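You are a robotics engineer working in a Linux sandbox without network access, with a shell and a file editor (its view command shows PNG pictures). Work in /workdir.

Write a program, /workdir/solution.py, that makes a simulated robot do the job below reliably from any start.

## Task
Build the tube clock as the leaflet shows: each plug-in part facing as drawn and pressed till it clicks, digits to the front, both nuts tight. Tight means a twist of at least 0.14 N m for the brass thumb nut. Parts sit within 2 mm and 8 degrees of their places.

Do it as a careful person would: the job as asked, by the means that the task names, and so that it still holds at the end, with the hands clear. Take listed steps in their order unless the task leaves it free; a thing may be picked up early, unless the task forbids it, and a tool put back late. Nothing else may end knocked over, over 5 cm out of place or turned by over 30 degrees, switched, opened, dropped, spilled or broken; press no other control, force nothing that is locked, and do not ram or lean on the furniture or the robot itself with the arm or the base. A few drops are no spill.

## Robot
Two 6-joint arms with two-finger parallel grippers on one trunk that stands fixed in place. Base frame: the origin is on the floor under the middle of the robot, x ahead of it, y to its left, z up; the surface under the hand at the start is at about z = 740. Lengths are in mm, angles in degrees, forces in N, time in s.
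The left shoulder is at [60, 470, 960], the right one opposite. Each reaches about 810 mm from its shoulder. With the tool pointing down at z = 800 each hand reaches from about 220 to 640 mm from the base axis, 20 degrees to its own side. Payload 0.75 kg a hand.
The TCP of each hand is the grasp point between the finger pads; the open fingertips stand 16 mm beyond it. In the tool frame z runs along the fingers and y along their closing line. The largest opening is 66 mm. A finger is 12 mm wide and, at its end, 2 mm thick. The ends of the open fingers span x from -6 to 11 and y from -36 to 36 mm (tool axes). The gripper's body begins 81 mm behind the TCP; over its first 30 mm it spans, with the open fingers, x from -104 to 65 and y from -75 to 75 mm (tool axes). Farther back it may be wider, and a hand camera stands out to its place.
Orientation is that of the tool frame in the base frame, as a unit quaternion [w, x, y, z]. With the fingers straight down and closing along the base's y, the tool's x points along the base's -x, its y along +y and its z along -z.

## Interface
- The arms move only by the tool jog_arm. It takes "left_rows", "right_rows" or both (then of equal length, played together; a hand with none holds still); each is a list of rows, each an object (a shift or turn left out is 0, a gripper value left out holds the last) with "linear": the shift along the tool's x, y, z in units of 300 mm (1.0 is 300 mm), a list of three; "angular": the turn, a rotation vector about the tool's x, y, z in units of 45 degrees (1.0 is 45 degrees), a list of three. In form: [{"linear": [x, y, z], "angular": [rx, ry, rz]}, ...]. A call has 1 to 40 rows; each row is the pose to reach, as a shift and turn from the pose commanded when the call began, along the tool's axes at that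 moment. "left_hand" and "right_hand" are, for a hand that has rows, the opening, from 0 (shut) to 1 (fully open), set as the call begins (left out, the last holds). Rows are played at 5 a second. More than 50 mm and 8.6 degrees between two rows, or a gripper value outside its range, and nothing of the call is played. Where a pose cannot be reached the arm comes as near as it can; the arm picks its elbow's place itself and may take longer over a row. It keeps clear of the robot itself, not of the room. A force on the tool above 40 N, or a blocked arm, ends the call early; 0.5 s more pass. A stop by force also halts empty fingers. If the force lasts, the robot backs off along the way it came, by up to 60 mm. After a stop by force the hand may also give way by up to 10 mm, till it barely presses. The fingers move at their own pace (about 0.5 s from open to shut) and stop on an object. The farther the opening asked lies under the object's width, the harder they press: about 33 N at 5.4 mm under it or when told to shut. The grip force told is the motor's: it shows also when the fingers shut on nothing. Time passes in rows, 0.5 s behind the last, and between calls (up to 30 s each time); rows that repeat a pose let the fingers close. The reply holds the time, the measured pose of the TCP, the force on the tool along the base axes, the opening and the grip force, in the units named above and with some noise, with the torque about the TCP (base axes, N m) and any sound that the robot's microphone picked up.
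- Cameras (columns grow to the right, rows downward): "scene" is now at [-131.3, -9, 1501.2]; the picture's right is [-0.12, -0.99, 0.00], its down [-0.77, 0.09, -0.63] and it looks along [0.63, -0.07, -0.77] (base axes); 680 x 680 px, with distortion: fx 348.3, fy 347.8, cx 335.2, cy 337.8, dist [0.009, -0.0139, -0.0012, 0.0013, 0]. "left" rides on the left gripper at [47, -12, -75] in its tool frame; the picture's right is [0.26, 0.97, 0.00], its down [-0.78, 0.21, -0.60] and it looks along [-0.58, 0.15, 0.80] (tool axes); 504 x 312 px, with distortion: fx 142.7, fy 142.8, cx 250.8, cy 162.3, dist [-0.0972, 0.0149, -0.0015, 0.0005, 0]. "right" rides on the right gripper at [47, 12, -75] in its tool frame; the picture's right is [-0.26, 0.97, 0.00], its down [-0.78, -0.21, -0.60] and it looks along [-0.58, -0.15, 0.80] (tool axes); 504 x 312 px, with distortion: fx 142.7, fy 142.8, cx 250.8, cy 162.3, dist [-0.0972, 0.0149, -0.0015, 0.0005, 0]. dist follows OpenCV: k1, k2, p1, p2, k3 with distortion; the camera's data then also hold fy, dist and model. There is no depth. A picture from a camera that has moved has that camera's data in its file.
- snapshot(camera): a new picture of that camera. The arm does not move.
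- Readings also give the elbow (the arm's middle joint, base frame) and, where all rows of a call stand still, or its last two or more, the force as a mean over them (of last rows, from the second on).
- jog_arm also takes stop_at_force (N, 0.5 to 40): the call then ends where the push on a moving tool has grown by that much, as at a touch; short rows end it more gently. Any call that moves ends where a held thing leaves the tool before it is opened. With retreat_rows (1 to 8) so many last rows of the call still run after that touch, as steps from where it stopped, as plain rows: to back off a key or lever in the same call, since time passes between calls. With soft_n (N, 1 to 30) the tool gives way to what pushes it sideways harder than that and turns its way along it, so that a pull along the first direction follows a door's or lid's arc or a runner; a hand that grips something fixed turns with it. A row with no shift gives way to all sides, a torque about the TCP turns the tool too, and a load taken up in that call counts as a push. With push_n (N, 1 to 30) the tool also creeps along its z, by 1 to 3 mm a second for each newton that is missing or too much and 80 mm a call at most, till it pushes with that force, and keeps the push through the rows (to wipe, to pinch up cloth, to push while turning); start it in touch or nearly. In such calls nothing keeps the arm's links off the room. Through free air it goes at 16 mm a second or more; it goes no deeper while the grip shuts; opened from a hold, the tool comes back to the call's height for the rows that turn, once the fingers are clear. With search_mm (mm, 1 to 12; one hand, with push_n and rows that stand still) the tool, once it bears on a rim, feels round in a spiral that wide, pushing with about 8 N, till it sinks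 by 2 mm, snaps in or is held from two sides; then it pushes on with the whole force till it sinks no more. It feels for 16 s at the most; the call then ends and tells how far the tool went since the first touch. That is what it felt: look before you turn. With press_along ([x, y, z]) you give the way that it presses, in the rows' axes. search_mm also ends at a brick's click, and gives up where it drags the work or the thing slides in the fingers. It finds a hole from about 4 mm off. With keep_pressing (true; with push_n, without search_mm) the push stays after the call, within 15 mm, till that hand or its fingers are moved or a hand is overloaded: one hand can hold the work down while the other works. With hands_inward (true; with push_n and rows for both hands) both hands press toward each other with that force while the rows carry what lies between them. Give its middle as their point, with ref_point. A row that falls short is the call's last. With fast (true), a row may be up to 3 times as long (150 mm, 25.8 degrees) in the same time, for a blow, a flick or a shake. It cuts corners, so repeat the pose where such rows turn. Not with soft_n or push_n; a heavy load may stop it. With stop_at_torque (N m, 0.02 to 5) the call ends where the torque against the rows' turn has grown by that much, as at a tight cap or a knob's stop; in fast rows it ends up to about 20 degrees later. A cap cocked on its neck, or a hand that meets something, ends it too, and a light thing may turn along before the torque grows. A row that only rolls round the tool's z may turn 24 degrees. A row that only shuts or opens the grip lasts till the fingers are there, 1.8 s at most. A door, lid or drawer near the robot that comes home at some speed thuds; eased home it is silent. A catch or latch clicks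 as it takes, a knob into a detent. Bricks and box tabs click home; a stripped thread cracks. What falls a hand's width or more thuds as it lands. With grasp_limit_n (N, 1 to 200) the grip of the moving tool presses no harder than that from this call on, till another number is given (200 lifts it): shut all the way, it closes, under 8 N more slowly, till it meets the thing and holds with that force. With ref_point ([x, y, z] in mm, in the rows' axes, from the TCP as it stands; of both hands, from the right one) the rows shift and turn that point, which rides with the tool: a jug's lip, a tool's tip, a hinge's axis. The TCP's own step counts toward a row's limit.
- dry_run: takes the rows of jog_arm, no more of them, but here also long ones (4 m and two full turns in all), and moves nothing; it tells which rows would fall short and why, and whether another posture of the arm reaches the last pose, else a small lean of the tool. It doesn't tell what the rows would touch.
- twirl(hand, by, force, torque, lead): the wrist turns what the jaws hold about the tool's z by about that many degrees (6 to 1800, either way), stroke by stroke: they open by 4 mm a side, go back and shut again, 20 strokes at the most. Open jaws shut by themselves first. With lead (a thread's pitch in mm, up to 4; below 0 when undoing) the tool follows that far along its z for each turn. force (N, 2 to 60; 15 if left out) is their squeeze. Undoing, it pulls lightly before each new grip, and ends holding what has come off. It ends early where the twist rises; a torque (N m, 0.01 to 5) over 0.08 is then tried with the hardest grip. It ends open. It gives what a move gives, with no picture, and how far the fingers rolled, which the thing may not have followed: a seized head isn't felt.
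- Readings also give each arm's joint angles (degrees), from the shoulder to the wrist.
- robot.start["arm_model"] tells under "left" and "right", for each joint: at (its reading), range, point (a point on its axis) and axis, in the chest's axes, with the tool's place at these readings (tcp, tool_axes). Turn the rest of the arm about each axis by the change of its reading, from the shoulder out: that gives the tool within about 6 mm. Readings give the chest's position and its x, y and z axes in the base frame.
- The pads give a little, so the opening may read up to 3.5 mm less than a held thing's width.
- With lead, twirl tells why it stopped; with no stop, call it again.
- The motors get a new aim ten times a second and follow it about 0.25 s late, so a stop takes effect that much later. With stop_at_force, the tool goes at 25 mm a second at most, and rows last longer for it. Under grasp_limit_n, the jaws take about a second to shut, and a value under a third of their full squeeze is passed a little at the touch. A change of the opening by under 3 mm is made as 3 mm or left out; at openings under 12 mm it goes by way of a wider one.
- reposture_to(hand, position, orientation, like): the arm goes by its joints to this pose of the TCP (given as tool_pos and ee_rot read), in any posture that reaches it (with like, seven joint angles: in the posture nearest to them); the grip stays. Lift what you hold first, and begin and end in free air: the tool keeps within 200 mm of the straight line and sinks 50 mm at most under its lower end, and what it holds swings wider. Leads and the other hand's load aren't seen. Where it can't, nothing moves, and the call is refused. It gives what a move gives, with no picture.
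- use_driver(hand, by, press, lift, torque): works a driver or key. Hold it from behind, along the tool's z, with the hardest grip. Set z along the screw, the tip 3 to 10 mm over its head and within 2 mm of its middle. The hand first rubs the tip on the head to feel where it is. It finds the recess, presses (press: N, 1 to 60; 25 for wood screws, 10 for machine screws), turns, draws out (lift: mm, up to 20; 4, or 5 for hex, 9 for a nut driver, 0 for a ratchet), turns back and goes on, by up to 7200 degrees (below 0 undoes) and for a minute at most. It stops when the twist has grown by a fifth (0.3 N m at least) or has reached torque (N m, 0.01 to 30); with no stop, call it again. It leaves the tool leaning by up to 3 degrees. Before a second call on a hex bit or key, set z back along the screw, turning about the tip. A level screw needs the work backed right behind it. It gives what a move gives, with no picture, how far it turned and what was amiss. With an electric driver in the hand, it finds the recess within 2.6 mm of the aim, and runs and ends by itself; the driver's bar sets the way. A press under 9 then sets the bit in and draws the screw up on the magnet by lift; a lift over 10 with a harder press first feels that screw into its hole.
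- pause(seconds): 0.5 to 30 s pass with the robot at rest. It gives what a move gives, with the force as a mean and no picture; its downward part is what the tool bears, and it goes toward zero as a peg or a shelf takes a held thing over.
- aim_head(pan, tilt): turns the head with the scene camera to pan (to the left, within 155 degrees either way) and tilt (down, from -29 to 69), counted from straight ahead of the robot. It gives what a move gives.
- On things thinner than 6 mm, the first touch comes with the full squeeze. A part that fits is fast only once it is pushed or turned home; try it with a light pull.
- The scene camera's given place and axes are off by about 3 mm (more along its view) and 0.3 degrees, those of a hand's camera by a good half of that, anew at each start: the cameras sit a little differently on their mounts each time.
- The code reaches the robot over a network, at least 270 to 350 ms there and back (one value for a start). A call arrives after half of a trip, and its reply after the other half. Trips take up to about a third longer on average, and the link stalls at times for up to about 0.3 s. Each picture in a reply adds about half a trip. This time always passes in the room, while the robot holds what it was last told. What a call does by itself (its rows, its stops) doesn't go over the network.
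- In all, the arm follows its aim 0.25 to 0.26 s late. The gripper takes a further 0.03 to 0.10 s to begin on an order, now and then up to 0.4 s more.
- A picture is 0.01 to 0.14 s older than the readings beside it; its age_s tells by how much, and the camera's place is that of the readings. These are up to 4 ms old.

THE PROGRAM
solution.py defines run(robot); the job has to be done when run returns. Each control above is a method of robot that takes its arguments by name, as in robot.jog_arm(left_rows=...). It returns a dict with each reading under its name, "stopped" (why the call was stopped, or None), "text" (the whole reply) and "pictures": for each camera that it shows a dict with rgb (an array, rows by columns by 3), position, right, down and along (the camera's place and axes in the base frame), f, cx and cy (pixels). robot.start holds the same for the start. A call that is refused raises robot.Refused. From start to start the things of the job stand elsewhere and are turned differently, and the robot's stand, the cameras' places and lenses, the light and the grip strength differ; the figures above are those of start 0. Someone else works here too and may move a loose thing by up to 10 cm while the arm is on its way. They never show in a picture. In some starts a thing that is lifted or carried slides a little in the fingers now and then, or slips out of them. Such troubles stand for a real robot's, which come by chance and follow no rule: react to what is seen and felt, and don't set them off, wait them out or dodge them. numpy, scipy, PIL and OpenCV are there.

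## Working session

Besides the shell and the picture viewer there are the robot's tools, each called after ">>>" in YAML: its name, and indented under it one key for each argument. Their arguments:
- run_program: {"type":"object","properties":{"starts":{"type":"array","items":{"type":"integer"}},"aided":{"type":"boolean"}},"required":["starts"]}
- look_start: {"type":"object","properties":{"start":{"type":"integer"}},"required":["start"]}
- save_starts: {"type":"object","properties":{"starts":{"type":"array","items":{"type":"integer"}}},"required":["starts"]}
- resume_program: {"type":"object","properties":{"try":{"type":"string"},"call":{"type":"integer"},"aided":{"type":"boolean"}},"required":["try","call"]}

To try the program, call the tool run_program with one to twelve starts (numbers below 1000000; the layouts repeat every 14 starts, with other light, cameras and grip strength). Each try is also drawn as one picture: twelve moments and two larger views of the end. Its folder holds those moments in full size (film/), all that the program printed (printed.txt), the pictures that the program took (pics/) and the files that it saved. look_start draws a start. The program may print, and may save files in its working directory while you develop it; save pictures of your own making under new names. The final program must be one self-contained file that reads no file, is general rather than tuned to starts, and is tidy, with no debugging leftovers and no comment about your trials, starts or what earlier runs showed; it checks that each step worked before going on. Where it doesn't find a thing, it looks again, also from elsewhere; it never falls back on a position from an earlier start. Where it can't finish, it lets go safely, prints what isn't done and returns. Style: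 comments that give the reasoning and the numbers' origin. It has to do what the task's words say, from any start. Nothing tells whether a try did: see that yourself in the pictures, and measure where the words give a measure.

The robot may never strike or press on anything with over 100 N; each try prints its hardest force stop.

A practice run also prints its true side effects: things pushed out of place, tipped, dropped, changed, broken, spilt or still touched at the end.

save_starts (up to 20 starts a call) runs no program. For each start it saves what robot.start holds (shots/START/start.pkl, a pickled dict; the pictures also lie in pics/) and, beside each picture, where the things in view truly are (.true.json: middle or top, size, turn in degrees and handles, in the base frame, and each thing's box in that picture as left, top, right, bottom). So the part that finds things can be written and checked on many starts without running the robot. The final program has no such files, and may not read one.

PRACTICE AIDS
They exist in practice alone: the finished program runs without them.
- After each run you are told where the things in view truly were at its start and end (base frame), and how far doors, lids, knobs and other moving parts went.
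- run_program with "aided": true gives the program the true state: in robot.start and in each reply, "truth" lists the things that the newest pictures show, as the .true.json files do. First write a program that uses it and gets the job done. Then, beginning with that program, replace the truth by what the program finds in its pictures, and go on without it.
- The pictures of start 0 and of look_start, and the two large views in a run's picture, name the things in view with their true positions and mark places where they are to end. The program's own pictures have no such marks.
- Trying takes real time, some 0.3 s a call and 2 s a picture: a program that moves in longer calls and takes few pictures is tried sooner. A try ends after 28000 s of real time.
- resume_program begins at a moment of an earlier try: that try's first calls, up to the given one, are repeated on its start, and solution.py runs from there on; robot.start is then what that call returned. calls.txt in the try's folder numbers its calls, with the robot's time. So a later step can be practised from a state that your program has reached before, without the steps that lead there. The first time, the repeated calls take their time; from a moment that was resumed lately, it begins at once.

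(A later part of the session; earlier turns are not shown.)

```bash
cd /workdir && cat src/50_arm.py src/55_room.py src/60_calib.py
```

```text
# ----------------------------------------------------------------------------
# The arms.
# ----------------------------------------------------------------------------

# Link lengths as robot.start["arm_model"] gives them.
UPPER_ARM, FOREARM, HAND = np.array([59.55, 0.0, 300.0]), 300.0, 199.7
TOOL_DOWN = np.diag([-1.0, 1.0, -1.0])
WIDEST = 66.0
# The joints' ranges from the same model, less a few degrees; the wrist is kept bent, off its singular line.
LOWEST, HIGHEST = np.array([-120.0, -60, 14, -110, 6, -170]), np.array([120.0, 68, 150, 110, 122, 170])
# Friction: a joint stays put until its order leads by SLACK degrees, and then stops within SCATTER.
SLACK = np.array([0.11, 0.8, 0.32, 0.2, 0.12, 0.12])
SCATTER = np.array([0.06, 0.07, 0.11, 0.1, 0.14, 0.14])
# N m for each degree by which an order leads its joint, from force readings against a fixed stop.
STIFFNESS = np.array([1.6, 4.6, 4.0, 1.0, 2.1, 0.25])
SHOULDER, WRIST = np.eye(6)[[1, 5]]


def quaternion_axes(quaternion):
    w, x, y, z = quaternion
    return Rotation.from_quat([x, y, z, w]).as_matrix()


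def heading_vector(heading):
    return turn(Z * heading)[:, 0]


def heading_of(vector):
    return float(np.degrees(np.arctan2(vector[1], vector[0])))


def pointing(heading, lean=0.0, toward=None):
    """Tool axes with the camera on the near side as one looks along heading, and the fingers
    leaning from straight down toward that heading or another one."""
    way = heading_vector(heading if toward is None else toward)
    return turn(np.cross(way, Z) * lean) @ turn(Z * heading) @ TOOL_DOWN


def camera_pose(picture):
    left, _, right = np.linalg.svd(np.stack([picture["right"], picture["down"], picture["along"]], 1))
    return pose(picture["position"], left @ right)


class Kinematics:
    """An arm's six joints, counted about the base's z or y when all stand at 0."""

    def __init__(self, shoulder):
        self.shoulder = np.asarray(shoulder, float)

    def chain(self, joints):
        """The tool's pose and its Jacobian (mm and degrees for a degree)."""
        axes, place, lines = np.eye(3), self.shoulder, []
        for angle, axis, link in zip(joints, (Z, Y, Y, Z, Y, Z), (0 * Z, UPPER_ARM, FOREARM * Z, 0 * Z, 0 * Z, HAND * Z)):
            lines.append((axes @ axis, place))
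            axes = axes @ turn(axis * angle)
            place = place + axes @ link
        directions, points = np.array(lines).transpose(1, 0, 2)
        return pose(place, axes), np.c_[np.radians(np.cross(directions, place - points)), directions].T

    def forward(self, joints):
        return self.chain(joints)[0]

    def inverse(self, tool):
        """The joints for a pose with the elbow up and the wrist bent down, or None beyond reach."""
        wrist = tool[:3, 3] - HAND * tool[:3, 2] - self.shoulder
        out, far, upper = np.hypot(*wrist[:2]), norm(wrist), norm(UPPER_ARM)
        cosine = (upper ** 2 + far ** 2 - FOREARM ** 2) / (2 * upper * far)
        if abs(cosine) >= 1:
            return None
        waist = np.degrees(np.arctan2(wrist[1], wrist[0]))
        first = np.arctan2(out, wrist[2]) - np.arccos(cosine)
        second = np.degrees(np.arctan2(out - upper * np.sin(first), wrist[2] - upper * np.cos(first)))
        shoulder = np.degrees(first - np.arctan2(UPPER_ARM[0], UPPER_ARM[2]))
        rest = (turn(Z * waist) @ turn(Y * second)).T @ tool[:3, :3]
        roll, bend, spin = np.degrees([np.arctan2(rest[1, 2], rest[0, 2]), np.arccos(np.clip(rest[2, 2], -1, 1)),
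                                       np.arctan2(rest[2, 1], -rest[2, 0])])
        return np.array([waist, shoulder, second - shoulder, roll, bend, spin])


class Arm(Kinematics):
    """An arm with its camera.  Poses are those of the real fingers, not the ones that the motors tell."""

    def __init__(self, link, side):
        start = link.robot.start
        super().__init__(np.add(start["chest position"], start["arm_model"][side]["point"][1]))
        self.link, self.side = link, side
        self.signs = np.ones(6) if side == "right" else np.array([-1.0, 1, 1, -1, 1, -1])
        self.offsets, self.stand, self.bend = np.zeros(6), np.zeros(3), np.eye(4)
        self.read(start)
        self.order = self.joints.copy()
        self.sag, self.slack = np.zeros(6), SLACK.copy()
        self.unsure = np.array([np.diag([0.3, 0.2 * slack]) ** 2 for slack in SLACK])
        self.lens = Lens(start["pictures"][side])
        self.told_mount = inv(self.forward(self.joints)) @ camera_pose(start["pictures"][side])
        self.mount = self.told_mount.copy()
        self.brightest = np.zeros((self.lens.height, self.lens.width), np.float32)
        self.views, self.parked = [], False
        # What the hand holds and by which grip, its pose in the tool's frame now and when it was taken,
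        # whether it has met anything since, and whether the robot has told of its loss.
        self.held = self.grasp = self.hold = self.taken = None
        self.pushed = self.emptied = False
        link.arms.append(self)

    def read(self, reply):
        """The joint readings are rounded to 0.1 degrees, a millimetre at the tool; the pose sharpens them."""
        joints = np.delete(reply[self.side + "_joint angles"], 2) * self.signs
        told = pose(reply[self.side + "_tool_pos"], quaternion_axes(reply[self.side + "_ee_rot"]))
        tool, jacobian = self.chain(joints)
        weights = 1 / np.array([0.1, 0.1, 0.1, 0.05, 0.05, 0.05])
        rows = np.vstack([jacobian * weights[:, None], np.eye(6) / 0.04])
        self.joints = joints + np.linalg.lstsq(rows, np.r_[gap(told, tool) * weights, np.zeros(6)], rcond=None)[0]
        self.force = np.array(reply[self.side + "_wrist_force"], float)
        self.torque = np.array(reply[self.side + "_torque"], float)
        self.opening = float(reply[self.side + "_opening"])

    def tool_at(self, joints):
        return shifted(self.forward(joints + self.offsets), self.stand) @ self.bend

    @property
    def tool(self):
        return self.tool_at(self.joints)

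    def solve(self, tool):
        joints = self.inverse(shifted(tool, -self.stand) @ inv(self.bend))
        return None if joints is None else joints - self.offsets

    def joints_for(self, tool):
        joints = self.solve(tool)
        if joints is None:
            raise Trouble(f"a pose is beyond the {self.side} arm's reach")
        return joints

    def leeway(self, tool):
        """By how many degrees the joints stay inside their ranges at this pose; below 0 it is out of reach."""
        joints = self.solve(tool)
        return -90.0 if joints is None else float(np.minimum(joints - LOWEST, HIGHEST - joints).min())

    def outward(self, point):
        return heading_of(point - self.shoulder)

    def play(self, orders, **options):
        """Sends a list of joint orders as rows.  Gives the last reply."""
        steps, last, self.parked = [], self.order, False
        for order in orders:
            step = gap(self.forward(order), self.forward(last))
            count = int(max(norm(step[:3]) / 44, norm(step[3:]) / 7.8)) + 1
            steps += [last + (order - last) * (k + 1) / count for k in range(count)]
            last = order
        for first in range(0, len(steps), 40):
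            part, back = steps[first:first + 40], inv(self.forward(self.order))
            moves = [back @ self.forward(order) for order in part]
            rows = [{"linear": (move[:3, 3] / 300).tolist(), "angular": (turn_of(move) / 45).tolist()} for move in moves]
            reply = self.link.call("jog_arm", **{self.side + "_rows": rows}, **options)
            self.order = part[-1]
            # After a stop the robot takes the measured pose as its order.
            if reply["stopped"] or "out of reach" in reply["text"]:
                self.order = self.joints.copy()
                self.emptied = self.emptied or "left the tool" in str(reply["stopped"])
                reply["short"] = True
                break
        return reply

    def follow(self, path, hold=2, free=True, **options):
        """Takes the joints along a path, each led by its slack, and then eases them.

        Only a move through free air tells anything about sag and slack.
        """
        orders, last, way = [], self.joints, np.zeros(6)
        start = self.joints
        for joints in path:
            moving = np.abs(joints - last) > SCATTER / 2
            way = np.where(moving, np.sign(joints - last), way)
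            last = np.where(moving, joints, last)
            orders.append(joints + self.sag + way * self.slack)
        reply = self.play(orders + orders[-1:] * hold + [path[-1] + self.sag], **options)
        if free and "short" not in reply:
            self.learn(path[-1] - self.joints, way, np.abs(path[-1] - start).max())
        return reply

    def learn(self, short, way, travel):
        """A Kalman step for each joint's sag and slack, from how far it fell short."""
        for k in range(6):
            self.unsure[k] += np.diag([0.015 + 0.01 * min(travel, 30), 0.001 * min(travel, 30)]) ** 2
            if way[k]:
                effect = np.array([1.0, way[k]])
                gain = self.unsure[k] @ effect / (effect @ self.unsure[k] @ effect + SCATTER[k] ** 2)
                self.sag[k] += gain[0] * short[k]
                self.slack[k] = np.clip(self.slack[k] + gain[1] * short[k], SLACK[k] / 2, SLACK[k] * 2)
                self.unsure[k] -= np.outer(gain, effect @ self.unsure[k])

    def line(self, target, pace=30.0, first=None):
        """Joint positions along the straight way to a pose."""
        first = self.joints if first is None else first
        start, goal = self.tool_at(first), self.joints_for(target)
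        spin = goal[5] - first[5]
        step = gap(target @ pose(axes=turn(-Z * spin)), start)
        count = int(max(norm(step[:3]) / pace, norm(step[3:]) / 5, abs(spin) / 6.5)) + 1
        path = []
        for k in range(1, count):
            joints = self.solve(nudged(start, step * k / count) @ pose(axes=turn(Z * spin * k / count)))
            even = first + (goal - first) * k / count
            if joints is None or (np.minimum(joints - LOWEST, HIGHEST - joints)[:5] < 0).any():
                joints = even
            joints[5] = even[5] + wrap(joints[5] - even[5])
            path.append(joints)
        return path + [goal]

    def move(self, *targets, pace=30.0, **options):
        path = [self.joints]
        for target in targets:
            path += self.line(target, pace, path[-1])
        return self.follow(path[1:], **options)

    def settle(self, target, within=0.6, tries=4, height=0.5):
        """Moves to a pose again and again until the readings have the fingers there; height is that error's weight."""
        for _ in range(tries):
            miss = gap(target, self.tool)
            if norm(miss[:3] * (1, 1, height)) < within and norm(miss[3:]) < 0.7:
                break
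            self.move(target, pace=12)

    def lead(self, force, torque=(0, 0, 0)):
        """By how much the orders must lead the joints for the tool to exert this force and torque."""
        jacobian = self.chain(self.joints)[1]
        return (np.degrees(force) @ jacobian[:3] / 1000 + np.asarray(torque) @ jacobian[3:]) / STIFFNESS

    def press(self, force, at=(0, 0, 0), rows=6, **options):
        """Builds up a force at a point of the tool.  A plain order to go down would push sideways too, half as hard."""
        lead = self.lead(force, np.cross(self.tool[:3, :3] @ at, force) / 1000)
        lead += np.clip(lead, -self.slack, self.slack) * 0.7
        start, end = self.order, self.joints + self.sag + lead
        ramp = [start + (end - start) * (k + 1) / rows for k in range(rows)]
        return self.play(ramp + [end] * 3, **options)

    def dipped(self, joints, by):
        """The joints with the tool let down so far by the shoulder alone."""
        return joints + SHOULDER * by / -self.chain(joints)[1][2, 1]

    def dip(self, by):
        """Lets the tool down with only one joint moving, which strays half as far as a straight move does."""
        end = self.order + SHOULDER * (self.dipped(self.joints, by) + self.sag + self.slack - self.order)
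        return self.play([self.order + (end - self.order) * share for share in (0.5, 0.7, 0.85, 1, 1, 1)])

    def ease(self):
        """Takes all push off the tool, so that it does not spring aside when it comes free."""
        rest = self.joints + self.sag
        return self.play([(self.order + rest) / 2] + [rest] * 3)

    def grip(self, opening, **options):
        return self.play([self.order] * 3, **{self.side + "_hand": opening / WIDEST}, **options)

    def look(self):
        picture = self.link.call("snapshot", camera=self.side)["pictures"][self.side]
        if self.opening > WIDEST - 0.5:
            self.brightest = np.maximum(self.brightest, picture["rgb"].mean(2, dtype=np.float32))
        return Shot(picture["rgb"], self.lens, self.tool @ self.mount, finger_mask(self.lens, self.mount, self.opening))


class Link:
    def __init__(self, robot):
        self.robot, self.arms, self.heard = robot, [], ""

    def call(self, name, **arguments):
        reply = getattr(self.robot, name)(**arguments)
        self.heard += str(reply.get("heard") or "")
        if "left_tool_pos" in reply:
            for arm in self.arms:
                arm.read(reply)
        return reply


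# ----------------------------------------------------------------------------
# Keeping clear.  The hand is a cloud of points and each thing an upright box.
# ----------------------------------------------------------------------------


def box_points(low, high, spacing):
    """Points on the faces of a box."""
    lines = [np.linspace(a, b, int((b - a) / spacing) + 2) for a, b in zip(low, high)]
    grid = np.stack(np.meshgrid(*lines), -1).reshape(-1, 3)
    return grid[((grid == low) | (grid == high)).any(1)]


# The body as the robot's description gives it, drawn on to the wrist, and the camera's housing.
BODY_POINTS = np.vstack([box_points((-104, -75, -111), (65, 75, -81), 20), box_points((-50, -50, -230), (65, 50, -111), 30),
                         [(x, y, z) for x, z in ((31, -88), (47, -75), (63, -62), (77, -81)) for y in (-35, -12, 12, 35)]])
# One finger, from its 2 mm end back to the slide: the corners of its section at each depth.
FINGER_POINTS = np.array([(x, y, z) for z in (16, 12, 8, 3, -3, -10, -20, -32, -45, -60)
                          for x in np.linspace(-2 - 0.36 * (16 - z), 10 + 0.2 * (16 - z), 4)
                          for y in (0.1 * (16 - z), 2.5 + 0.44 * (16 - z))])


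def hand_points(opening):
    return np.vstack([finger_points(FINGER_POINTS, opening, 1), finger_points(FINGER_POINTS, opening, -1), BODY_POINTS])


def room_around(points, boxes):
    """The least distance from points to boxes, each the pose of its foot and a size as in Kind."""
    least = np.inf
    for frame, size in boxes:
        at = np.abs(carry(inv(frame), points) - Z * size[-1] / 2)
        out = at - (*size[:2], size[2] / 2) if len(size) == 3 else np.c_[np.hypot(*at.T[:2]) - size[0], at[:, 2] - size[1] / 2]
        least = min(least, (np.linalg.norm(np.maximum(out, 0), axis=1) + np.minimum(out.max(1), 0)).min())
    return float(least)


def raised(arm, tool, by):
    """The pose so much higher, drawn in toward the shoulder as far as the arm's reach asks."""
    for back in range(0, 200, 5):
        higher = shifted(tool, Z * by - heading_vector(arm.outward(tool[:3, 3])) * back)
        if arm.leeway(higher) > 0:
            return higher
    return tool


def travel(arm, target, boxes, load=None, margin=22.0):
    """Takes the hand to a pose by the lowest way that keeps it and its load (points in the tool's frame) clear.

    The margin is twice what the soft joints sag on a long move.
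    """
    points = hand_points(arm.opening) if load is None else np.vstack([hand_points(arm.opening), load])

    def room(tool):
        cloud = carry(tool, points)
        return min(room_around(cloud, boxes), cloud[:, 2].min() - TABLE)

    start, best = arm.tool, None
    lower = min(start[2, 3], target[2, 3])
    for rise in range(0, 281, 20):
        ends = [raised(arm, tool, max(lower + rise - tool[2, 3], 0)) for tool in (start, target)]
        least = min(room(arm.tool_at(joints)) for joints in [arm.solve(ends[0])] + arm.line(ends[1], 20, arm.solve(ends[0]))
                    if joints is not None)
        if best is None or least > best[0] + 1:
            best = least, ends
        if least > margin:
            break
    over_start, over_target = best[1]
    if norm(gap(over_start, start)) > 1:
        reply = arm.move(over_start, over_target)
    else:
        reply = arm.move(over_target)
    if norm(gap(over_target, target)) > 1 and not reply["stopped"]:
        reply = arm.move(target, pace=20)
    return reply


def view_pose(arm, point, distance, spin=0.0, lean=0.0, toward=0.0):
    """A tool pose that has the point in the free upper half of the hand's picture.

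    spin and toward count from the line that leads out from the shoulder.  The tool leans out
    farther where the arm would not reach otherwise.
    """
    out = arm.outward(point)
    sight = np.array([-0.12, -np.sign(arm.mount[1, 3]) * 0.08, 1.0])
    for more in range(0, 60, 4):
        axes = turn(np.cross(heading_vector(out), Z) * more) @ pointing(out + spin, lean, out + toward)
        tool = pose(point - axes @ (sight * distance + arm.mount[:3, 3]), axes)
        if arm.leeway(tool) > 2:
            return tool
    return None


def calibrate(arms, anchors):
    """Finds the joints' zero errors from views of the base, which stands flat on the table.

    Each view is (joints, the base as the camera saw it, its information matrix, the number of the
    place where the base stood).  anchors holds a guess (x, y, yaw) for each place; better ones come back.
    """
    arms = [arm for arm in arms if arm.views]
    count = 14 * len(arms)
    # The robot's description allows for some degrees at the joints, and 6 mm or so in the head camera's guess.
    doubts = np.r_[np.tile([1.5, 1.5, 1.5, 3, 3, 3, 1, 1, 1, 0.2, 0.2, 0.2, 4, 4], len(arms)), np.tile([6, 6, 1], len(anchors))]
    guess = np.r_[np.zeros(count), np.ravel(anchors)]
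    floor = np.diag([0.4, 0.4, 0.4, 0.3, 0.3, 0.1]) ** 2
    views = [(arm, joints, seen, np.linalg.inv(np.linalg.cholesky(4 * np.linalg.inv(sure) + floor)), place)
             for arm in arms for joints, seen, sure, place in arm.views]

    def misses(scaled):
        values = guess + scaled * doubts
        for arm, own in zip(arms, values[:count].reshape(-1, 14)):
            arm.offsets, arm.bend, arm.stand = own[:6], pose(own[6:9], turn(own[9:12])), np.r_[own[12:], 0]
        stood = [level(x, y, TABLE, yaw) for x, y, yaw in values[count:].reshape(-1, 3)]
        return np.concatenate([white @ gap(arm.tool_at(joints) @ arm.mount @ seen, stood[place])
                               for arm, joints, seen, white, place in views] + [scaled])

    scaled = least_squares(misses, np.zeros(len(guess)), loss="soft_l1", f_scale=2, max_nfev=15).x
    misses(scaled)
    return (guess + scaled * doubts)[count:].reshape(-1, 3)


def find_blur(shot, solids, frame):
    """Cameras differ in sharpness; this keeps the blur with which the drawing fits best."""
    scores = {}
    for shot.lens.blur in (0.45, 0.55, 0.65, 0.8, 1.0, 1.25):
        match = Match(shot, solids, frame)
        scores[shot.lens.blur] = ((match.image - match.drawn) ** 2 * match.weight[..., None]).sum() / match.weight.sum()
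    shot.lens.blur = min(scores, key=scores.get)
```

```bash
cd /workdir && cat src/70_bench.py src/75_plan.py
```

```text
# ----------------------------------------------------------------------------
# What is known of the bench.
# ----------------------------------------------------------------------------

# The part of the table that the arms reach, as its middle and its half sizes.
BENCH, BENCH_SPAN = np.array([515.0, -50.0, TABLE]), np.array([275.0, 470.0])
# Small parts lie on the wooden table, which ends some 400 mm to the left; the dark gap there would pass for one.
SMALL_BENCH, SMALL_SPAN = np.array([515.0, -135.0, TABLE]), np.array([275.0, 435.0])
# How far a thing that stands on the table may be from its height and from upright (mm and degrees).
ON_TABLE = (0.5, 0.1, 0.1)


def upright(frame, height):
    return level(frame[0, 3], frame[1, 3], height, yaw_of(frame))


def apart(frame, other):
    return norm(frame[:2, 3] - other[:2, 3])


class Thing:
    """A part; frame is the pose of its foot, on the base once it is mounted and else in the room."""

    snug, tight, tries = False, False, 0

    def __init__(self, kind, frame):
        self.kind, self.frame = kind, frame

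    @property
    def perched(self):
        """Whether it lies loose on the base, whose board is higher than anything else that parts rest on."""
        return self.frame[2, 3] > TABLE + BOARD - 1

    def cloud(self):
        size = self.kind.size
        return box_points((-size[0], -size[-2], 0), (size[0], size[-2], size[-1]), 15)


class Bench:
    def __init__(self, link):
        self.link, self.lens = link, Lens(link.robot.start["pictures"]["scene"])
        self.lens.blur, self.amiss = 0.6, np.zeros(3)
        self.base = self.rack = self.rest = None
        self.loose, self.mounted, self.decoys, self.clutter = [], [], [], np.zeros((0, 3))

    def wanted(self, name):
        """The places on the base that still lack this kind of part."""
        return [level(*place) for place in dict(STEPS)[name]
                if not any(thing.kind.name == name and apart(thing.frame, pose(place)) < 5 for thing in self.mounted)]

    def of_kind(self, name):
        return [thing for thing in self.loose if thing.kind.name == name]

    def racked(self):
        return [tube for tube in self.of_kind("tube") if not tube.perched]

    def clock(self):
        """The model of the base with what is on it."""
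        return BASE + [solid.moved(*thing.frame[:3, 3]) for thing in self.mounted for solid in thing.kind.solids]

    def stock(self):
        """The model of the rack with the tubes that are left in it."""
        return RACK + [solid.moved(*(inv(self.rack) @ tube.frame)[:3, 3]) for tube in self.racked() for solid in TUBE_SKETCH]

    def boxes(self, but=None):
        """All that the hands must keep clear of."""
        boxes = [(thing.frame, thing.kind.size) for thing in self.loose if thing is not but]
        if self.base is not None and (but is None or but.kind.name != "base"):
            boxes += [(self.base, KINDS["base"].size)] + [(self.base @ level(x, RING_Y, 0), (12, RING_TOP)) for x in RINGS]
            boxes += [(self.base @ level(side * STUD_X, STUD_Y, 0), (2.5, STUD)) for side in (1, -1)]
            boxes += [(self.base @ thing.frame, thing.kind.size) for thing in self.mounted if thing is not but]
        if self.rest is not None and (but is None or but.kind.name != "plate"):
            boxes.append((self.rest, (85, 30, 12)))
        return boxes + ([] if self.rack is None else [(self.rack, KINDS["rack"].size)])

    def picture(self):
        picture = self.link.call("snapshot", camera="scene")["pictures"]["scene"]
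        return Shot(picture["rgb"], self.lens, shifted(camera_pose(picture), self.amiss))

    def mend(self, by):
        """Corrects all that the head camera has told by a shift that the hands have found."""
        self.amiss, self.clutter = self.amiss + by, self.clutter + by
        for thing in self.loose:
            thing.frame = shifted(thing.frame, by)
        self.rack, self.rest = (None if frame is None else shifted(frame, by) for frame in (self.rack, self.rest))

    def find_large(self, shot, kind, solids, sketch=None):
        """The pose at which a large thing fits a picture best, if it fits well."""
        best = 0.3, None
        for score, frame in search(shot, kind, BENCH, BENCH_SPAN, 3, sketch):
            match = fit(shot, solids, frame, (20, 20, *ON_TABLE, 10), (2, 1, 0), judged=0)
            if score * match.score > best[0] and match.shown > 0.5:
                best = score * match.score, upright(match.frame, frame[2, 3])
        return best[1]

    def find_again(self, shot, kind, solids, frame):
        """Looks where a large thing stood before it looks everywhere."""
        if frame is not None:
            match = fit(shot, solids, upright(frame, TABLE), (10, 10, *ON_TABLE, 5), (2, 1, 0), judged=0)
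            if match.score > 0.55:
                return upright(match.frame, TABLE)
        return self.find_large(shot, kind, solids, None if solids is kind.solids else solids)

    def move_base(self, base):
        """What lies loose on the base goes with it."""
        for thing in self.loose:
            if thing.perched:
                thing.frame = base @ inv(self.base) @ thing.frame
        self.base = base

    def move_rack(self, rack):
        """The rack looks the same half a turn round; its tubes go with it the shorter way."""
        if rack[:2, 0] @ self.rack[:2, 0] < 0:
            rack = rack @ level(0, 0, 0, 180)
        for tube in self.racked():
            tube.frame = rack @ inv(self.rack) @ tube.frame
        self.rack = rack

    def find_base(self, shot):
        base = self.find_again(shot, KINDS["base"], self.clock() if self.mounted else BASE, self.base)
        if base is not None:
            self.move_base(base)
        return base is not None

    def find_rack(self, shot):
        if self.rack is None:
            rack = self.rack = self.find_large(shot, KINDS["rack"], FULL_RACK)
            if rack is not None:
                self.loose += [Thing(KINDS["tube"], rack @ level(x, y, RACK_FLOOR)) for x, y in HOLES]
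        else:
            rack = self.find_again(shot, KINDS["rack"], self.stock(), self.rack)
            if rack is not None:
                self.move_rack(rack)
        return rack is not None

    def find_plate(self, shot):
        plate = self.find_large(shot, KINDS["plate"], RESTING_PLATE)
        if plate is not None:
            self.loose.append(Thing(KINDS["plate"], plate))
            self.rest = upright(plate, TABLE)

    def find_small(self, shot, middle, span):
        """Hands the specks out to the kinds of part still missing, the best fits first."""
        kinds = [KINDS[name] for name, _ in STEPS[:-1] if name != "plate" and self.missing(name)]
        offers = [(score, kind, frame) for kind in kinds for score, frame in search(shot, kind, middle, span, 6)]
        for score, kind, frame in sorted(offers, key=first_of, reverse=True):
            taken = self.loose + [thing for thing in self.decoys if thing.kind is kind]
            if score > 0.55 and self.missing(kind.name) and all(apart(frame, thing.frame) > 14 for thing in taken):
                self.loose.append(Thing(kind, frame))

    def missing(self, name):
        return len(self.of_kind(name)) < len(self.wanted(name))

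    def bare(self, shot):
        """A picture without the large things that have been found."""
        shot = shot.without(shot.cover(self.clock(), self.base, 1))
        if self.rack is not None:
            shot = shot.without(shot.cover(self.stock(), self.rack, 1))
        for plate in self.of_kind("plate"):
            shot = shot.without(shot.cover([Solid((0, 0, 108, 29), -12, 3, "gold")], plate.frame, 1))
        return shot

    def survey(self, shot):
        """Takes stock anew in a picture of the whole bench, whose base has been found."""
        self.loose = [thing for thing in self.loose if thing.kind.name == "tube" or thing.perched]
        self.find_rack(shot.without(shot.cover(self.clock(), self.base, 1)))
        if self.missing("plate"):
            self.find_plate(self.bare(shot))
        shot = self.bare(shot)
        self.clutter = specks(shot, BENCH, BENCH_SPAN)
        self.find_small(shot, SMALL_BENCH, SMALL_SPAN)


# ----------------------------------------------------------------------------
# Choosing a grip: one that an arm can reach and has room for, both where the
# thing lies and where it is to go.
# ----------------------------------------------------------------------------

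# The outline of a finger's pad, from 35 mm up round the tip and back.
PAD = np.vstack([np.linspace(a, b, 40) for a, b in (((-14.6, 0, -18), (-2, 0, 16)), ((-2, 0, 16), (10, 0, 16)),
                                                    ((10, 0, 16), (17, 0, -18)))])
TIP = np.array([4.0, 0.0, 16.0])
# Leaning to the camera's side, the hand clears the table up to 45 degrees; the other way its long side dips early.
LEANS = (0, 5, 10, 15, 20, 25, 30, 35, 40, 45, -5, -10, -15, -20)
ALL_ROUND = np.arange(0, 360, 15)
# How high above a part's foot the fingertips end.  A module sinks 2 mm into its socket before it needs a push, and
# its board ends at 7 mm: held at 3 mm it has 4 mm in the pads.
TIP_HEIGHTS = {"chip": 3.0, "red module": 3.2, "blue module": 3.2, "buzzer": 4.8, "sleeve": 8.0, "nut": 2.5, "tube": 45.0}
DEEP_GRIPS = ("sleeve", "tube", "plate")


class Grip:
    """The tool's pose in a thing's frame, with its lowest point at low and the pads centred on point below top."""

    def __init__(self, point, axes, low, top, width, gape, cost):
        pad = PAD @ axes.T
        lift = low - pad[:, 2].min()
        touching = pad[pad[:, 2] + lift < top]
        self.tool = pose((*(point - (touching.min(0) + touching.max(0))[:2] / 2), lift), axes)
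        self.pivot = np.array([*point, (max(low, 0) + top) / 2])
        self.low, self.width, self.opening, self.cost = low, width, min(width + gape, WIDEST), cost


def grips(thing, rough=False):
    """The ways to hold a thing; rough ones only serve to bring it nearer."""
    kind = thing.kind
    if kind.name == "base":
        # The base is wider than the hand opens.  The notch between its two middle rings is near its centre.
        return [Grip((0, RING_Y), pointing(heading, lean), BOARD + 3, RING_TOP, 19, 15, 0.5 * abs(lean))
                for heading in (0, 180) for lean in LEANS if abs(lean) <= 20]
    if kind.name == "plate":
        # The fingers go into two holes and take the web between them; a finger fits a hole up to 34 degrees of lean.
        return [Grip((x, RING_Y), pointing(heading, lean) @ turn(X * roll), -4, 3, width, 18,
                     0.003 * x * x + 0.15 * abs(lean) + 0.5 * abs(roll))
                for x, width in ((0, 5), (30.5, 14), (-30.5, 14), (61, 5), (-61, 5)) for heading in (90, 270)
                for lean in (0, 8, 15, 20, 25, 30, 34, -8, -15) for roll in (0, 6, -6, 12, -12)]
    low, top = TIP_HEIGHTS[kind.name], min(kind.size[-1], 62)
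    if len(kind.size) == 2:
        sides = [(heading, kind.size[0], 0) for heading in ALL_ROUND]
    elif rough:
        # A light part turns square to the pads when they meet it a little askew.
        sides = [(90 * k + askew, kind.size[1 - k % 2], askew) for k in range(4) for askew in (0, 8, -8, 15, -15)]
    else:
        sides = [(0, kind.size[1], 0), (180, kind.size[1], 0)]
    steepest = 45 if rough else 15 if kind.name in PLUGS else 25
    # On the base the rings leave no room for a wide opening.
    gape = 8 if thing.perched else 14
    return [Grip((0, 0), pointing(heading, lean), min(low, 2.5) if rough and low < 10 else low, top, 2 * half, gape,
                 0.15 * abs(lean) + 0.1 * max(-lean, 0) + 0.3 * abs(askew) + 0.5 * max(lean - 40, 0))
            for heading, half, askew in sides for lean in LEANS if lean <= steepest]


def reach_cost(arm, tool, lift=0.0):
    """Counts against a pose near the end of a joint's range, where the arm is stretched and least exact."""
    joints = arm.solve(tool)
    if joints is None or (lift and arm.leeway(shifted(tool, Z * lift)) < 0):
        return np.inf
    leeway = np.minimum(joints - LOWEST, HIGHEST - joints).min()
    return np.inf if leeway < 0 else 0.3 * max(14 - leeway, 0) + 0.01 * abs(joints[5])


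def room_cost(tool, opening, boxes, least=1.5):
    """Counts against a pose with little room round the hand."""
    cloud = carry(tool, hand_points(opening))
    body = cloud[-len(BODY_POINTS):]
    room = min(room_around(cloud, boxes), room_around(body, boxes) - 5, body[:, 2].min() - TABLE - 5)
    # The leaflets stand along the far edge of the mats, 690 mm out, and lean back by some 20 degrees.
    beyond = (body[:, 0] - 690 - 0.35 * (body[:, 2] - TABLE)).max()
    return np.inf if room < least else 1.5 * max(6 - room, 0) + 0.2 * max(beyond + 15, 0)


def plan(arms, thing, goals, boxes, rough=False, lift=25.0):
    """The best (arm, grip, goal) to take a thing to one of the goals, each (cost, pose); None if there is none."""
    offers = []
    for arm in arms:
        starts = [(grip.cost + reach_cost(arm, thing.frame @ grip.tool, 15), grip) for grip in grips(thing, rough)]
        for cost, grip in sorted(starts, key=lambda start: start[0]):
            if cost < np.inf:
                offers.append((cost, arm, grip))
    best = np.inf, None
    for cost, arm, grip in sorted(offers, key=lambda offer: offer[0]):
        if cost > best[0]:
            break
        start = thing.frame @ grip.tool
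        cost += room_cost(start, grip.opening, boxes)
        if cost > best[0] or cost == np.inf:
            continue
        spin = arm.solve(start)[5]
        ends = [(extra + reach_cost(arm, goal @ grip.tool, lift), goal) for extra, goal in goals if cost + extra < best[0]]
        for more, goal in sorted(ends, key=lambda end: end[0]):
            if cost + more >= best[0]:
                break
            more += 0.01 * abs(arm.solve(goal @ grip.tool)[5] - spin) + room_cost(goal @ grip.tool, grip.width + 7, boxes, 0.5)
            if cost + more < best[0]:
                best = cost + more, (arm, grip, goal)
    return best[1]
```

```bash
cd /workdir && cat src/80_looking.py
```

```text
# ----------------------------------------------------------------------------
# Looking about: with the head, and closely with the hands.
# ----------------------------------------------------------------------------

# Views for calibration as (distance, spin, lean, toward); between them they work every joint.
VIEWS = [(230, 0, 0, 0), (190, 60, 0, 0), (180, 100, 25, 100), (170, 0, 30, 0), (180, -100, 25, -100),
         (170, -40, 25, 70), (170, 40, 25, -70)]
# Six patches that cover the bench; from 300 mm a hand's camera shows one whole, and sharper than the head's does.
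PATCHES, PATCH_SPAN = [np.array([x, y, TABLE]) for x in (380, 650) for y in (-425, -135, 155)], np.array([145, 155])


class Looking:
    def __init__(self, robot):
        self.link = Link(robot)
        self.arms = [Arm(self.link, side) for side in ("left", "right")]
        self.bench = Bench(self.link)
        self.anchors, self.head = [], tuple(robot.start["head pan, tilt"])

    def other(self, arm):
        return self.arms[arm is self.arms[0]]

    def nearest(self, frame):
        return min(self.arms, key=lambda arm: apart(frame, pose(arm.shoulder)))

    def ready(self):
        return [arm for arm in self.arms if len(arm.views) >= 4]

    def go(self, arm, target):
        """Moves a hand and its load through free air."""
        if self.other(arm).held is None:
            self.park(self.other(arm))
        self.fly(arm, target)

    def fly(self, arm, target):
        thing = arm.held
        load = None if thing is None else carry(arm.hold, thing.cloud())
        reply = travel(arm, target, self.bench.boxes(thing), load)
        self.check_hold(arm)
        if reply["stopped"]:
            raise Trouble(f"the {arm.side} arm was stopped: {reply['stopped']}")

    def check_hold(self, arm):
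        """No part is under 5 mm wide, and the pads give by 3.5 mm at most."""
        if arm.held is not None and (arm.opening < 1.2 or arm.emptied):
            name, arm.held = arm.held.kind.name, None
            raise Trouble(f"the {name} is no longer in the hand")

    def park(self, arm):
        """Puts a hand beside the bench, out of the other's way and out of the head camera's view."""
        if not arm.parked:
            self.fly(arm, pose((300, np.sign(arm.shoulder[1]) * 430, 960), pointing(0)))
            arm.parked = True

    def head_pictures(self):
        """Pictures of the bench with the hands out of the way; for a second and third the head turns aside."""
        for arm in self.arms:
            self.park(arm)
        yield self.bench.picture()
        for aside in (-15, 15):
            self.link.call("aim_head", pan=self.head[0] + aside, tilt=self.head[1] - 5)
            shot = self.bench.picture()
            self.link.call("aim_head", pan=self.head[0], tilt=self.head[1])
            yield shot

    def hand_pictures(self):
        """Pictures of the bench patch by patch, each with its patch; they also show what is hidden from the head."""
        for patch in PATCHES:
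            arm = self.nearest(pose(patch))
            tool = view_pose(arm, patch, 300)
            if tool is not None:
                arm.grip(WIDEST)
                self.go(arm, tool)
                yield arm.look(), patch

    def survey(self):
        bench = self.bench
        for shot in self.head_pictures():
            if bench.find_base(shot):
                return bench.survey(shot)
        if not any(bench.find_base(shot) for shot, _ in self.hand_pictures()):
            raise Trouble("the base is not in sight")
        bench.survey(next(self.head_pictures()))

    def hunt(self, name):
        """Looks for a kind of part that the last survey lacks, first with the head and then with the hands."""
        bench = self.bench

        def shows(shot, middle, span):
            if name == "tube":
                bench.find_rack(shot)
            elif name == "plate":
                bench.find_plate(bench.bare(shot))
            else:
                bench.find_small(bench.bare(shot), middle, span)
            return bool(bench.of_kind(name))

        if not (any(shows(shot, SMALL_BENCH, SMALL_SPAN) for shot in self.head_pictures())
                or any(shows(shot, patch, PATCH_SPAN) for shot, patch in self.hand_pictures())):
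            # One of the things that were put by as look-alikes may have been the right one.
            bench.decoys.clear()
            raise Trouble(f"no {name} is in sight")

    def learn_arm(self, arm, views):
        """Looks at the base from several sides, to learn how far the arm's readings are off."""
        bench = self.bench
        arm.grip(WIDEST)
        for distance, spin, lean, toward in views:
            for farther in range(0, 121, 20):
                tool = view_pose(arm, carry(bench.base, 15 * Z), distance + farther, spin, lean, toward)
                # Before calibration the hand may be 20 mm from where it is read.
                if tool is not None and room_around(carry(tool, hand_points(WIDEST)), bench.boxes()) > 35:
                    break
            else:
                continue
            self.go(arm, tool)
            shot = arm.look()
            match = fit(shot, BASE, slide(shot, BASE, bench.base, 30, 1.5)[1], (10, 10, 10, 5, 5, 5), (3, 1.5, 0.7, 0), rounds=5)
            if match.score < 0.75:
                continue
            if not arm.views:
                find_blur(shot, BASE, match.frame)
            arm.views.append((arm.joints.copy(), inv(shot.camera) @ match.frame, match.sure, len(self.anchors) - 1))
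            arm.mount = find_mount(arm.lens, arm.brightest, arm.told_mount)
            places = calibrate(self.arms, self.anchors)
            bench.base = level(*places[-1, :2], TABLE, places[-1, 2])

    def learn_arms(self, *lessons):
        """Calibrates on the base where the head camera has just seen it, and then that camera on the arms."""
        bench, seen = self.bench, self.bench.base
        self.anchors.append((*seen[:2, 3], yaw_of(seen)))
        for arm, views in lessons:
            self.learn_arm(arm, views)
        bench.mend(bench.base[:3, 3] - seen[:3, 3])
        if any(arm not in self.ready() for arm, _ in lessons):
            raise Trouble("too few good views of the base")

    def past_hands(self, arm, shot):
        """A hand's picture without its load and without the other hand, where that holds on near by."""
        other = self.other(arm)
        if arm.held is not None:
            shot = shot.without(shot.cover(arm.held.kind.solids, arm.tool @ arm.hold))
        if other.held is not None:
            shot = shot.without(grow(finger_mask(shot.lens, inv(other.tool) @ shot.camera, other.opening), 2))
        return shot

    def see_base(self, arm, shot):
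        """Measures the base in a hand's picture."""
        bench, model, shot = self.bench, self.bench.clock(), self.past_hands(arm, shot)
        glass = [GLASS.moved(*thing.frame[:3, 3]) for thing in bench.mounted if thing.kind.name == "tube"]
        if glass:
            shot = shot.without(shot.cover(glass, bench.base, 1))
        known = upright(bench.base, TABLE)
        match = fit(shot, model, bench.base, (4, 4, 1.5, 0.5, 0.5, 3), (3, 1.2, 0), known)
        if match.score < 0.62:
            found = max((slide(shot, model, known @ level(0, 0, 0, yaw), 40, 1.5) for yaw in (0, 7, -7)), key=first_of)[1]
            match = max(match, fit(shot, model, found, (10, 10, 1.5, 0.5, 0.5, 8), (3, 1.5, 0.7, 0)), key=score_of)
        # Glare on the plate spoils the score, so a fit that stays where the base was needs less.
        if match.score < (0.35 if apart(match.frame, known) < 3 else 0.5) or match.shown < 0.08:
            raise Trouble("the base is not where it was")
        bench.move_base(match.frame)

    def see_rack(self, arm, shot):
        """Measures the rack in a hand's picture; its tubes go with it."""
        bench, model, shot = self.bench, self.bench.stock(), self.past_hands(arm, shot)
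        match = fit(shot, model, slide(shot, model, bench.rack, 10, 1.5)[1], (6, 6, 2, 0.4, 0.4, 3), (2, 1, 0))
        if match.score < 0.5:
            raise Trouble("the rack is not where it was")
        bench.move_rack(upright(match.frame, match.frame[2, 3]))

    def see_loose(self, arm, thing, span):
        """Measures a thing that lies within span of where it was last seen."""
        kind, shot, frame = thing.kind, arm.look(), thing.frame
        if kind.name == "base" or thing.perched:
            self.see_base(arm, shot)
        if kind.name == "base":
            thing.frame = upright(self.bench.base, TABLE)
            return
        spin = 0.01 if kind.round or kind.name == "tube" else 8
        starts, doubt = [(0, thing.frame)], (4, 4, *ON_TABLE, spin)
        if thing.perched:
            doubt = (3, 3, 1.5, 4, 4, spin)
        elif kind.name == "tube":
            shot = self.only_tube(shot, thing)
        elif kind.large:
            starts, doubt = starts + [(0, slide(shot, kind.sketch, frame, span, 1.5)[1])], (4, 4, 2, 0.3, 0.3, 8)
        else:
            # Near-square parts fit fairly well a quarter turn round, so the best of each quarter is tried in full.
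            reach, quarters = span * shot.lens.focus[0] / norm(frame[:3, 3] - shot.camera[:3, 3]), {}
            for yaw in kind.turns if span > 10 or kind.round else range(0, 360, 90):
                score, found = spot(shot, kind.solids, frame @ level(0, 0, 0, yaw), reach)
                quarters.setdefault(round(yaw / 90) % 4, []).append((0.4 * score + 0.02 * (yaw == 0), found))
            starts = [max(quarter, key=first_of) for quarter in quarters.values()]
        matches = [(bonus, fit(shot, kind.visible, start, doubt, (2, 1, 0))) for bonus, start in starts]
        match = max(matches, key=lambda entry: entry[0] + entry[1].score)[1]
        if match.score < (0.55 if thing.perched else 0.65) or match.shown < 0.3:
            self.put_by(thing)
            raise Trouble(f"the {kind.name} is not where it was")
        thing.frame = match.frame if thing.perched else upright(match.frame, (match.frame if kind.large else frame)[2, 3])

    def put_by(self, thing):
        """Notes a place where something only looked like the part."""
        if thing.kind.name != "tube" and thing in self.bench.loose:
            self.bench.loose.remove(thing)
            self.bench.decoys.append(thing)

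    def only_tube(self, shot, tube):
        """Hides the other tubes from a picture, as far as they do not stand behind this one."""
        own = shot.cover([Solid((0, 0, 7), 11, 55, "glass")], tube.frame, 0)
        for thing in self.bench.of_kind("tube"):
            if thing is not tube:
                cover = shot.cover([GLASS], thing.frame, 1)
                nearer = apart(thing.frame, shot.camera) < apart(tube.frame, shot.camera)
                shot = shot.without(cover if nearer else cover & ~own)
        return shot

    def face_tube(self, tube):
        """Measures which way a tube faces, from its stripe and its digit, till three views agree."""
        arm, yaws = self.nearest(tube.frame), []
        arm.grip(WIDEST)
        # The first view is from the robot's side; the others are from the tube's front, which tells most.
        for aside in (0, 18, -18, 0, 30, -30):
            tool = self.tube_view(arm, tube, yaw_of(tube.frame) + 90 + aside if yaws else aside)
            if tool is None:
                continue
            self.go(arm, tool)
            shot = arm.look()
            self.see_rack(arm, shot)
            shot = self.only_tube(shot, tube)
            rough = max((fit(shot, TUBE, tube.frame @ level(0, 0, 0, yaw), (1, 1, *ON_TABLE, 8), (0.5,), rounds=2, judged=0.5)
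                         for yaw in (range(-45, 46, 15) if len(yaws) > 1 else range(0, 360, 15))), key=score_of)
            match = max((fit(shot, TUBE, rough.frame @ level(0, 0, 0, yaw), (1, 1, *ON_TABLE, 15), (1, 0, 0))
                         for yaw in (0, -8, 8)), key=score_of)
            if match.score < 0.5:
                continue
            tube.frame = upright(match.frame, tube.frame[2, 3])
            yaws.append(yaw_of(match.frame))
            offsets = wrap(np.array(yaws) - yaws[-1])
            near = offsets[np.abs(offsets) < 4]
            if len(near) >= 3 or (len(near) == 2 and len(yaws) >= 4):
                tube.frame = tube.frame @ level(0, 0, 0, near.mean())
                return
        raise Trouble("no clear view of a tube")

    def tube_view(self, arm, tube, heading):
        """A pose that looks at a tube along that heading, or nearly, from as near as the other tubes allow."""
        for turned in (0, -15, 15, -30, 30, -50, 50):
            axes = pointing(heading + turned, 30)
            for distance in range(130, 200, 8):
                sight = np.array([-0.3, -np.sign(arm.mount[1, 3]) * 0.08, 0.95]) * distance
                tool = pose(carry(tube.frame, 25 * Z) - axes @ (sight + arm.mount[:3, 3]), axes)
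                if arm.leeway(tool) > 2 and room_around(carry(tool, hand_points(WIDEST)), self.bench.boxes()) > 10:
                    return tool
        return None

    def see_gripped(self, arm):
        """Measures a thing that the pads have closed on, while it still stands and its height is known."""
        shot, kind = arm.look(), arm.held.kind
        doubt = (1.5, 1.5, 0.2, 0.3, 0.3, 0.01 if kind.round or kind.name == "tube" else 2)
        match = fit(shot, kind.visible, arm.tool @ arm.hold, doubt, (2, 1, 0))
        if match.score > 0.6:
            arm.hold = inv(arm.tool) @ match.frame
        arm.taken, arm.pushed = arm.hold, False

    def see_held(self, arm, shot):
        """Measures how the held thing sits in the fingers.

        The pads fix it across them.  By its weight it slides down or swings; after a push it may be anywhere along them.
        """
        kind, pivot = arm.held.kind, pose(arm.grasp.pivot)
        solids = [solid.moved(*-arm.grasp.pivot) for solid in kind.visible]
        shot = Shot(shot.image, shot.lens, arm.mount, shot.hidden)
        doubt = (1.5, 1.5, 2, 2, 5, 1.5) if kind.large else (1.5 if arm.pushed else 0.4, 0.3, 2, 0.5, 3, 0.5)
        match = fit(shot, solids, arm.hold @ pivot, doubt, (2, 1, 0), arm.taken @ pivot)
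        if match.score < 0.55:
            starts = [nudged(arm.taken @ pivot, (0, 0, sunk, 0, swing, 0)) for sunk in (0, 4) for swing in (-16, -8, 0, 8, 16)]
            slid = max((fit(shot, solids, start, (1.5, 0.3, 2, 0.5, 5, 0.5), (2, 1, 0)) for start in starts), key=score_of)
            match = slid if slid.score > match.score + 0.12 else match
        hold = match.frame @ inv(pivot)
        middles = [shot.pixels(carry(frame, Z * kind.size[-1] / 2)) for frame in (hold, arm.taken)]
        if match.score > 0.55:
            # Against the busy board a small part is only good to a pixel, so less than that is no slide.
            arm.hold = hold if kind.large or norm(np.subtract(*middles)) > 1.0 else arm.taken
        return match.score

    def see_both(self, arm, holder):
        """Measures the held thing and the base or the rack in one picture, so that the arm's errors cancel."""
        self.check_hold(arm)
        shot = arm.look()
        # A hole hides a tube's foot, and the rest of it would pass for a tube that has swung.
        if not (arm.pushed and arm.held.kind.name == "tube"):
            self.see_held(arm, shot)
        (self.see_base if holder == "base" else self.see_rack)(arm, shot)

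    def see_mounted(self, arm, thing):
        """Measures a part on the base.  Gives the fit's score and the part's pose there."""
        shot, kind = arm.look(), thing.kind
        self.see_base(arm, shot)
        shot = Shot(shot.image, shot.lens, inv(self.bench.base) @ shot.camera, shot.hidden)
        match = fit(shot, kind.solids, thing.frame, (2, 2, 2, 1, 1, 0.01 if kind.round else 4), (1.5, 0.7, 0))
        return match.score, match.frame
```

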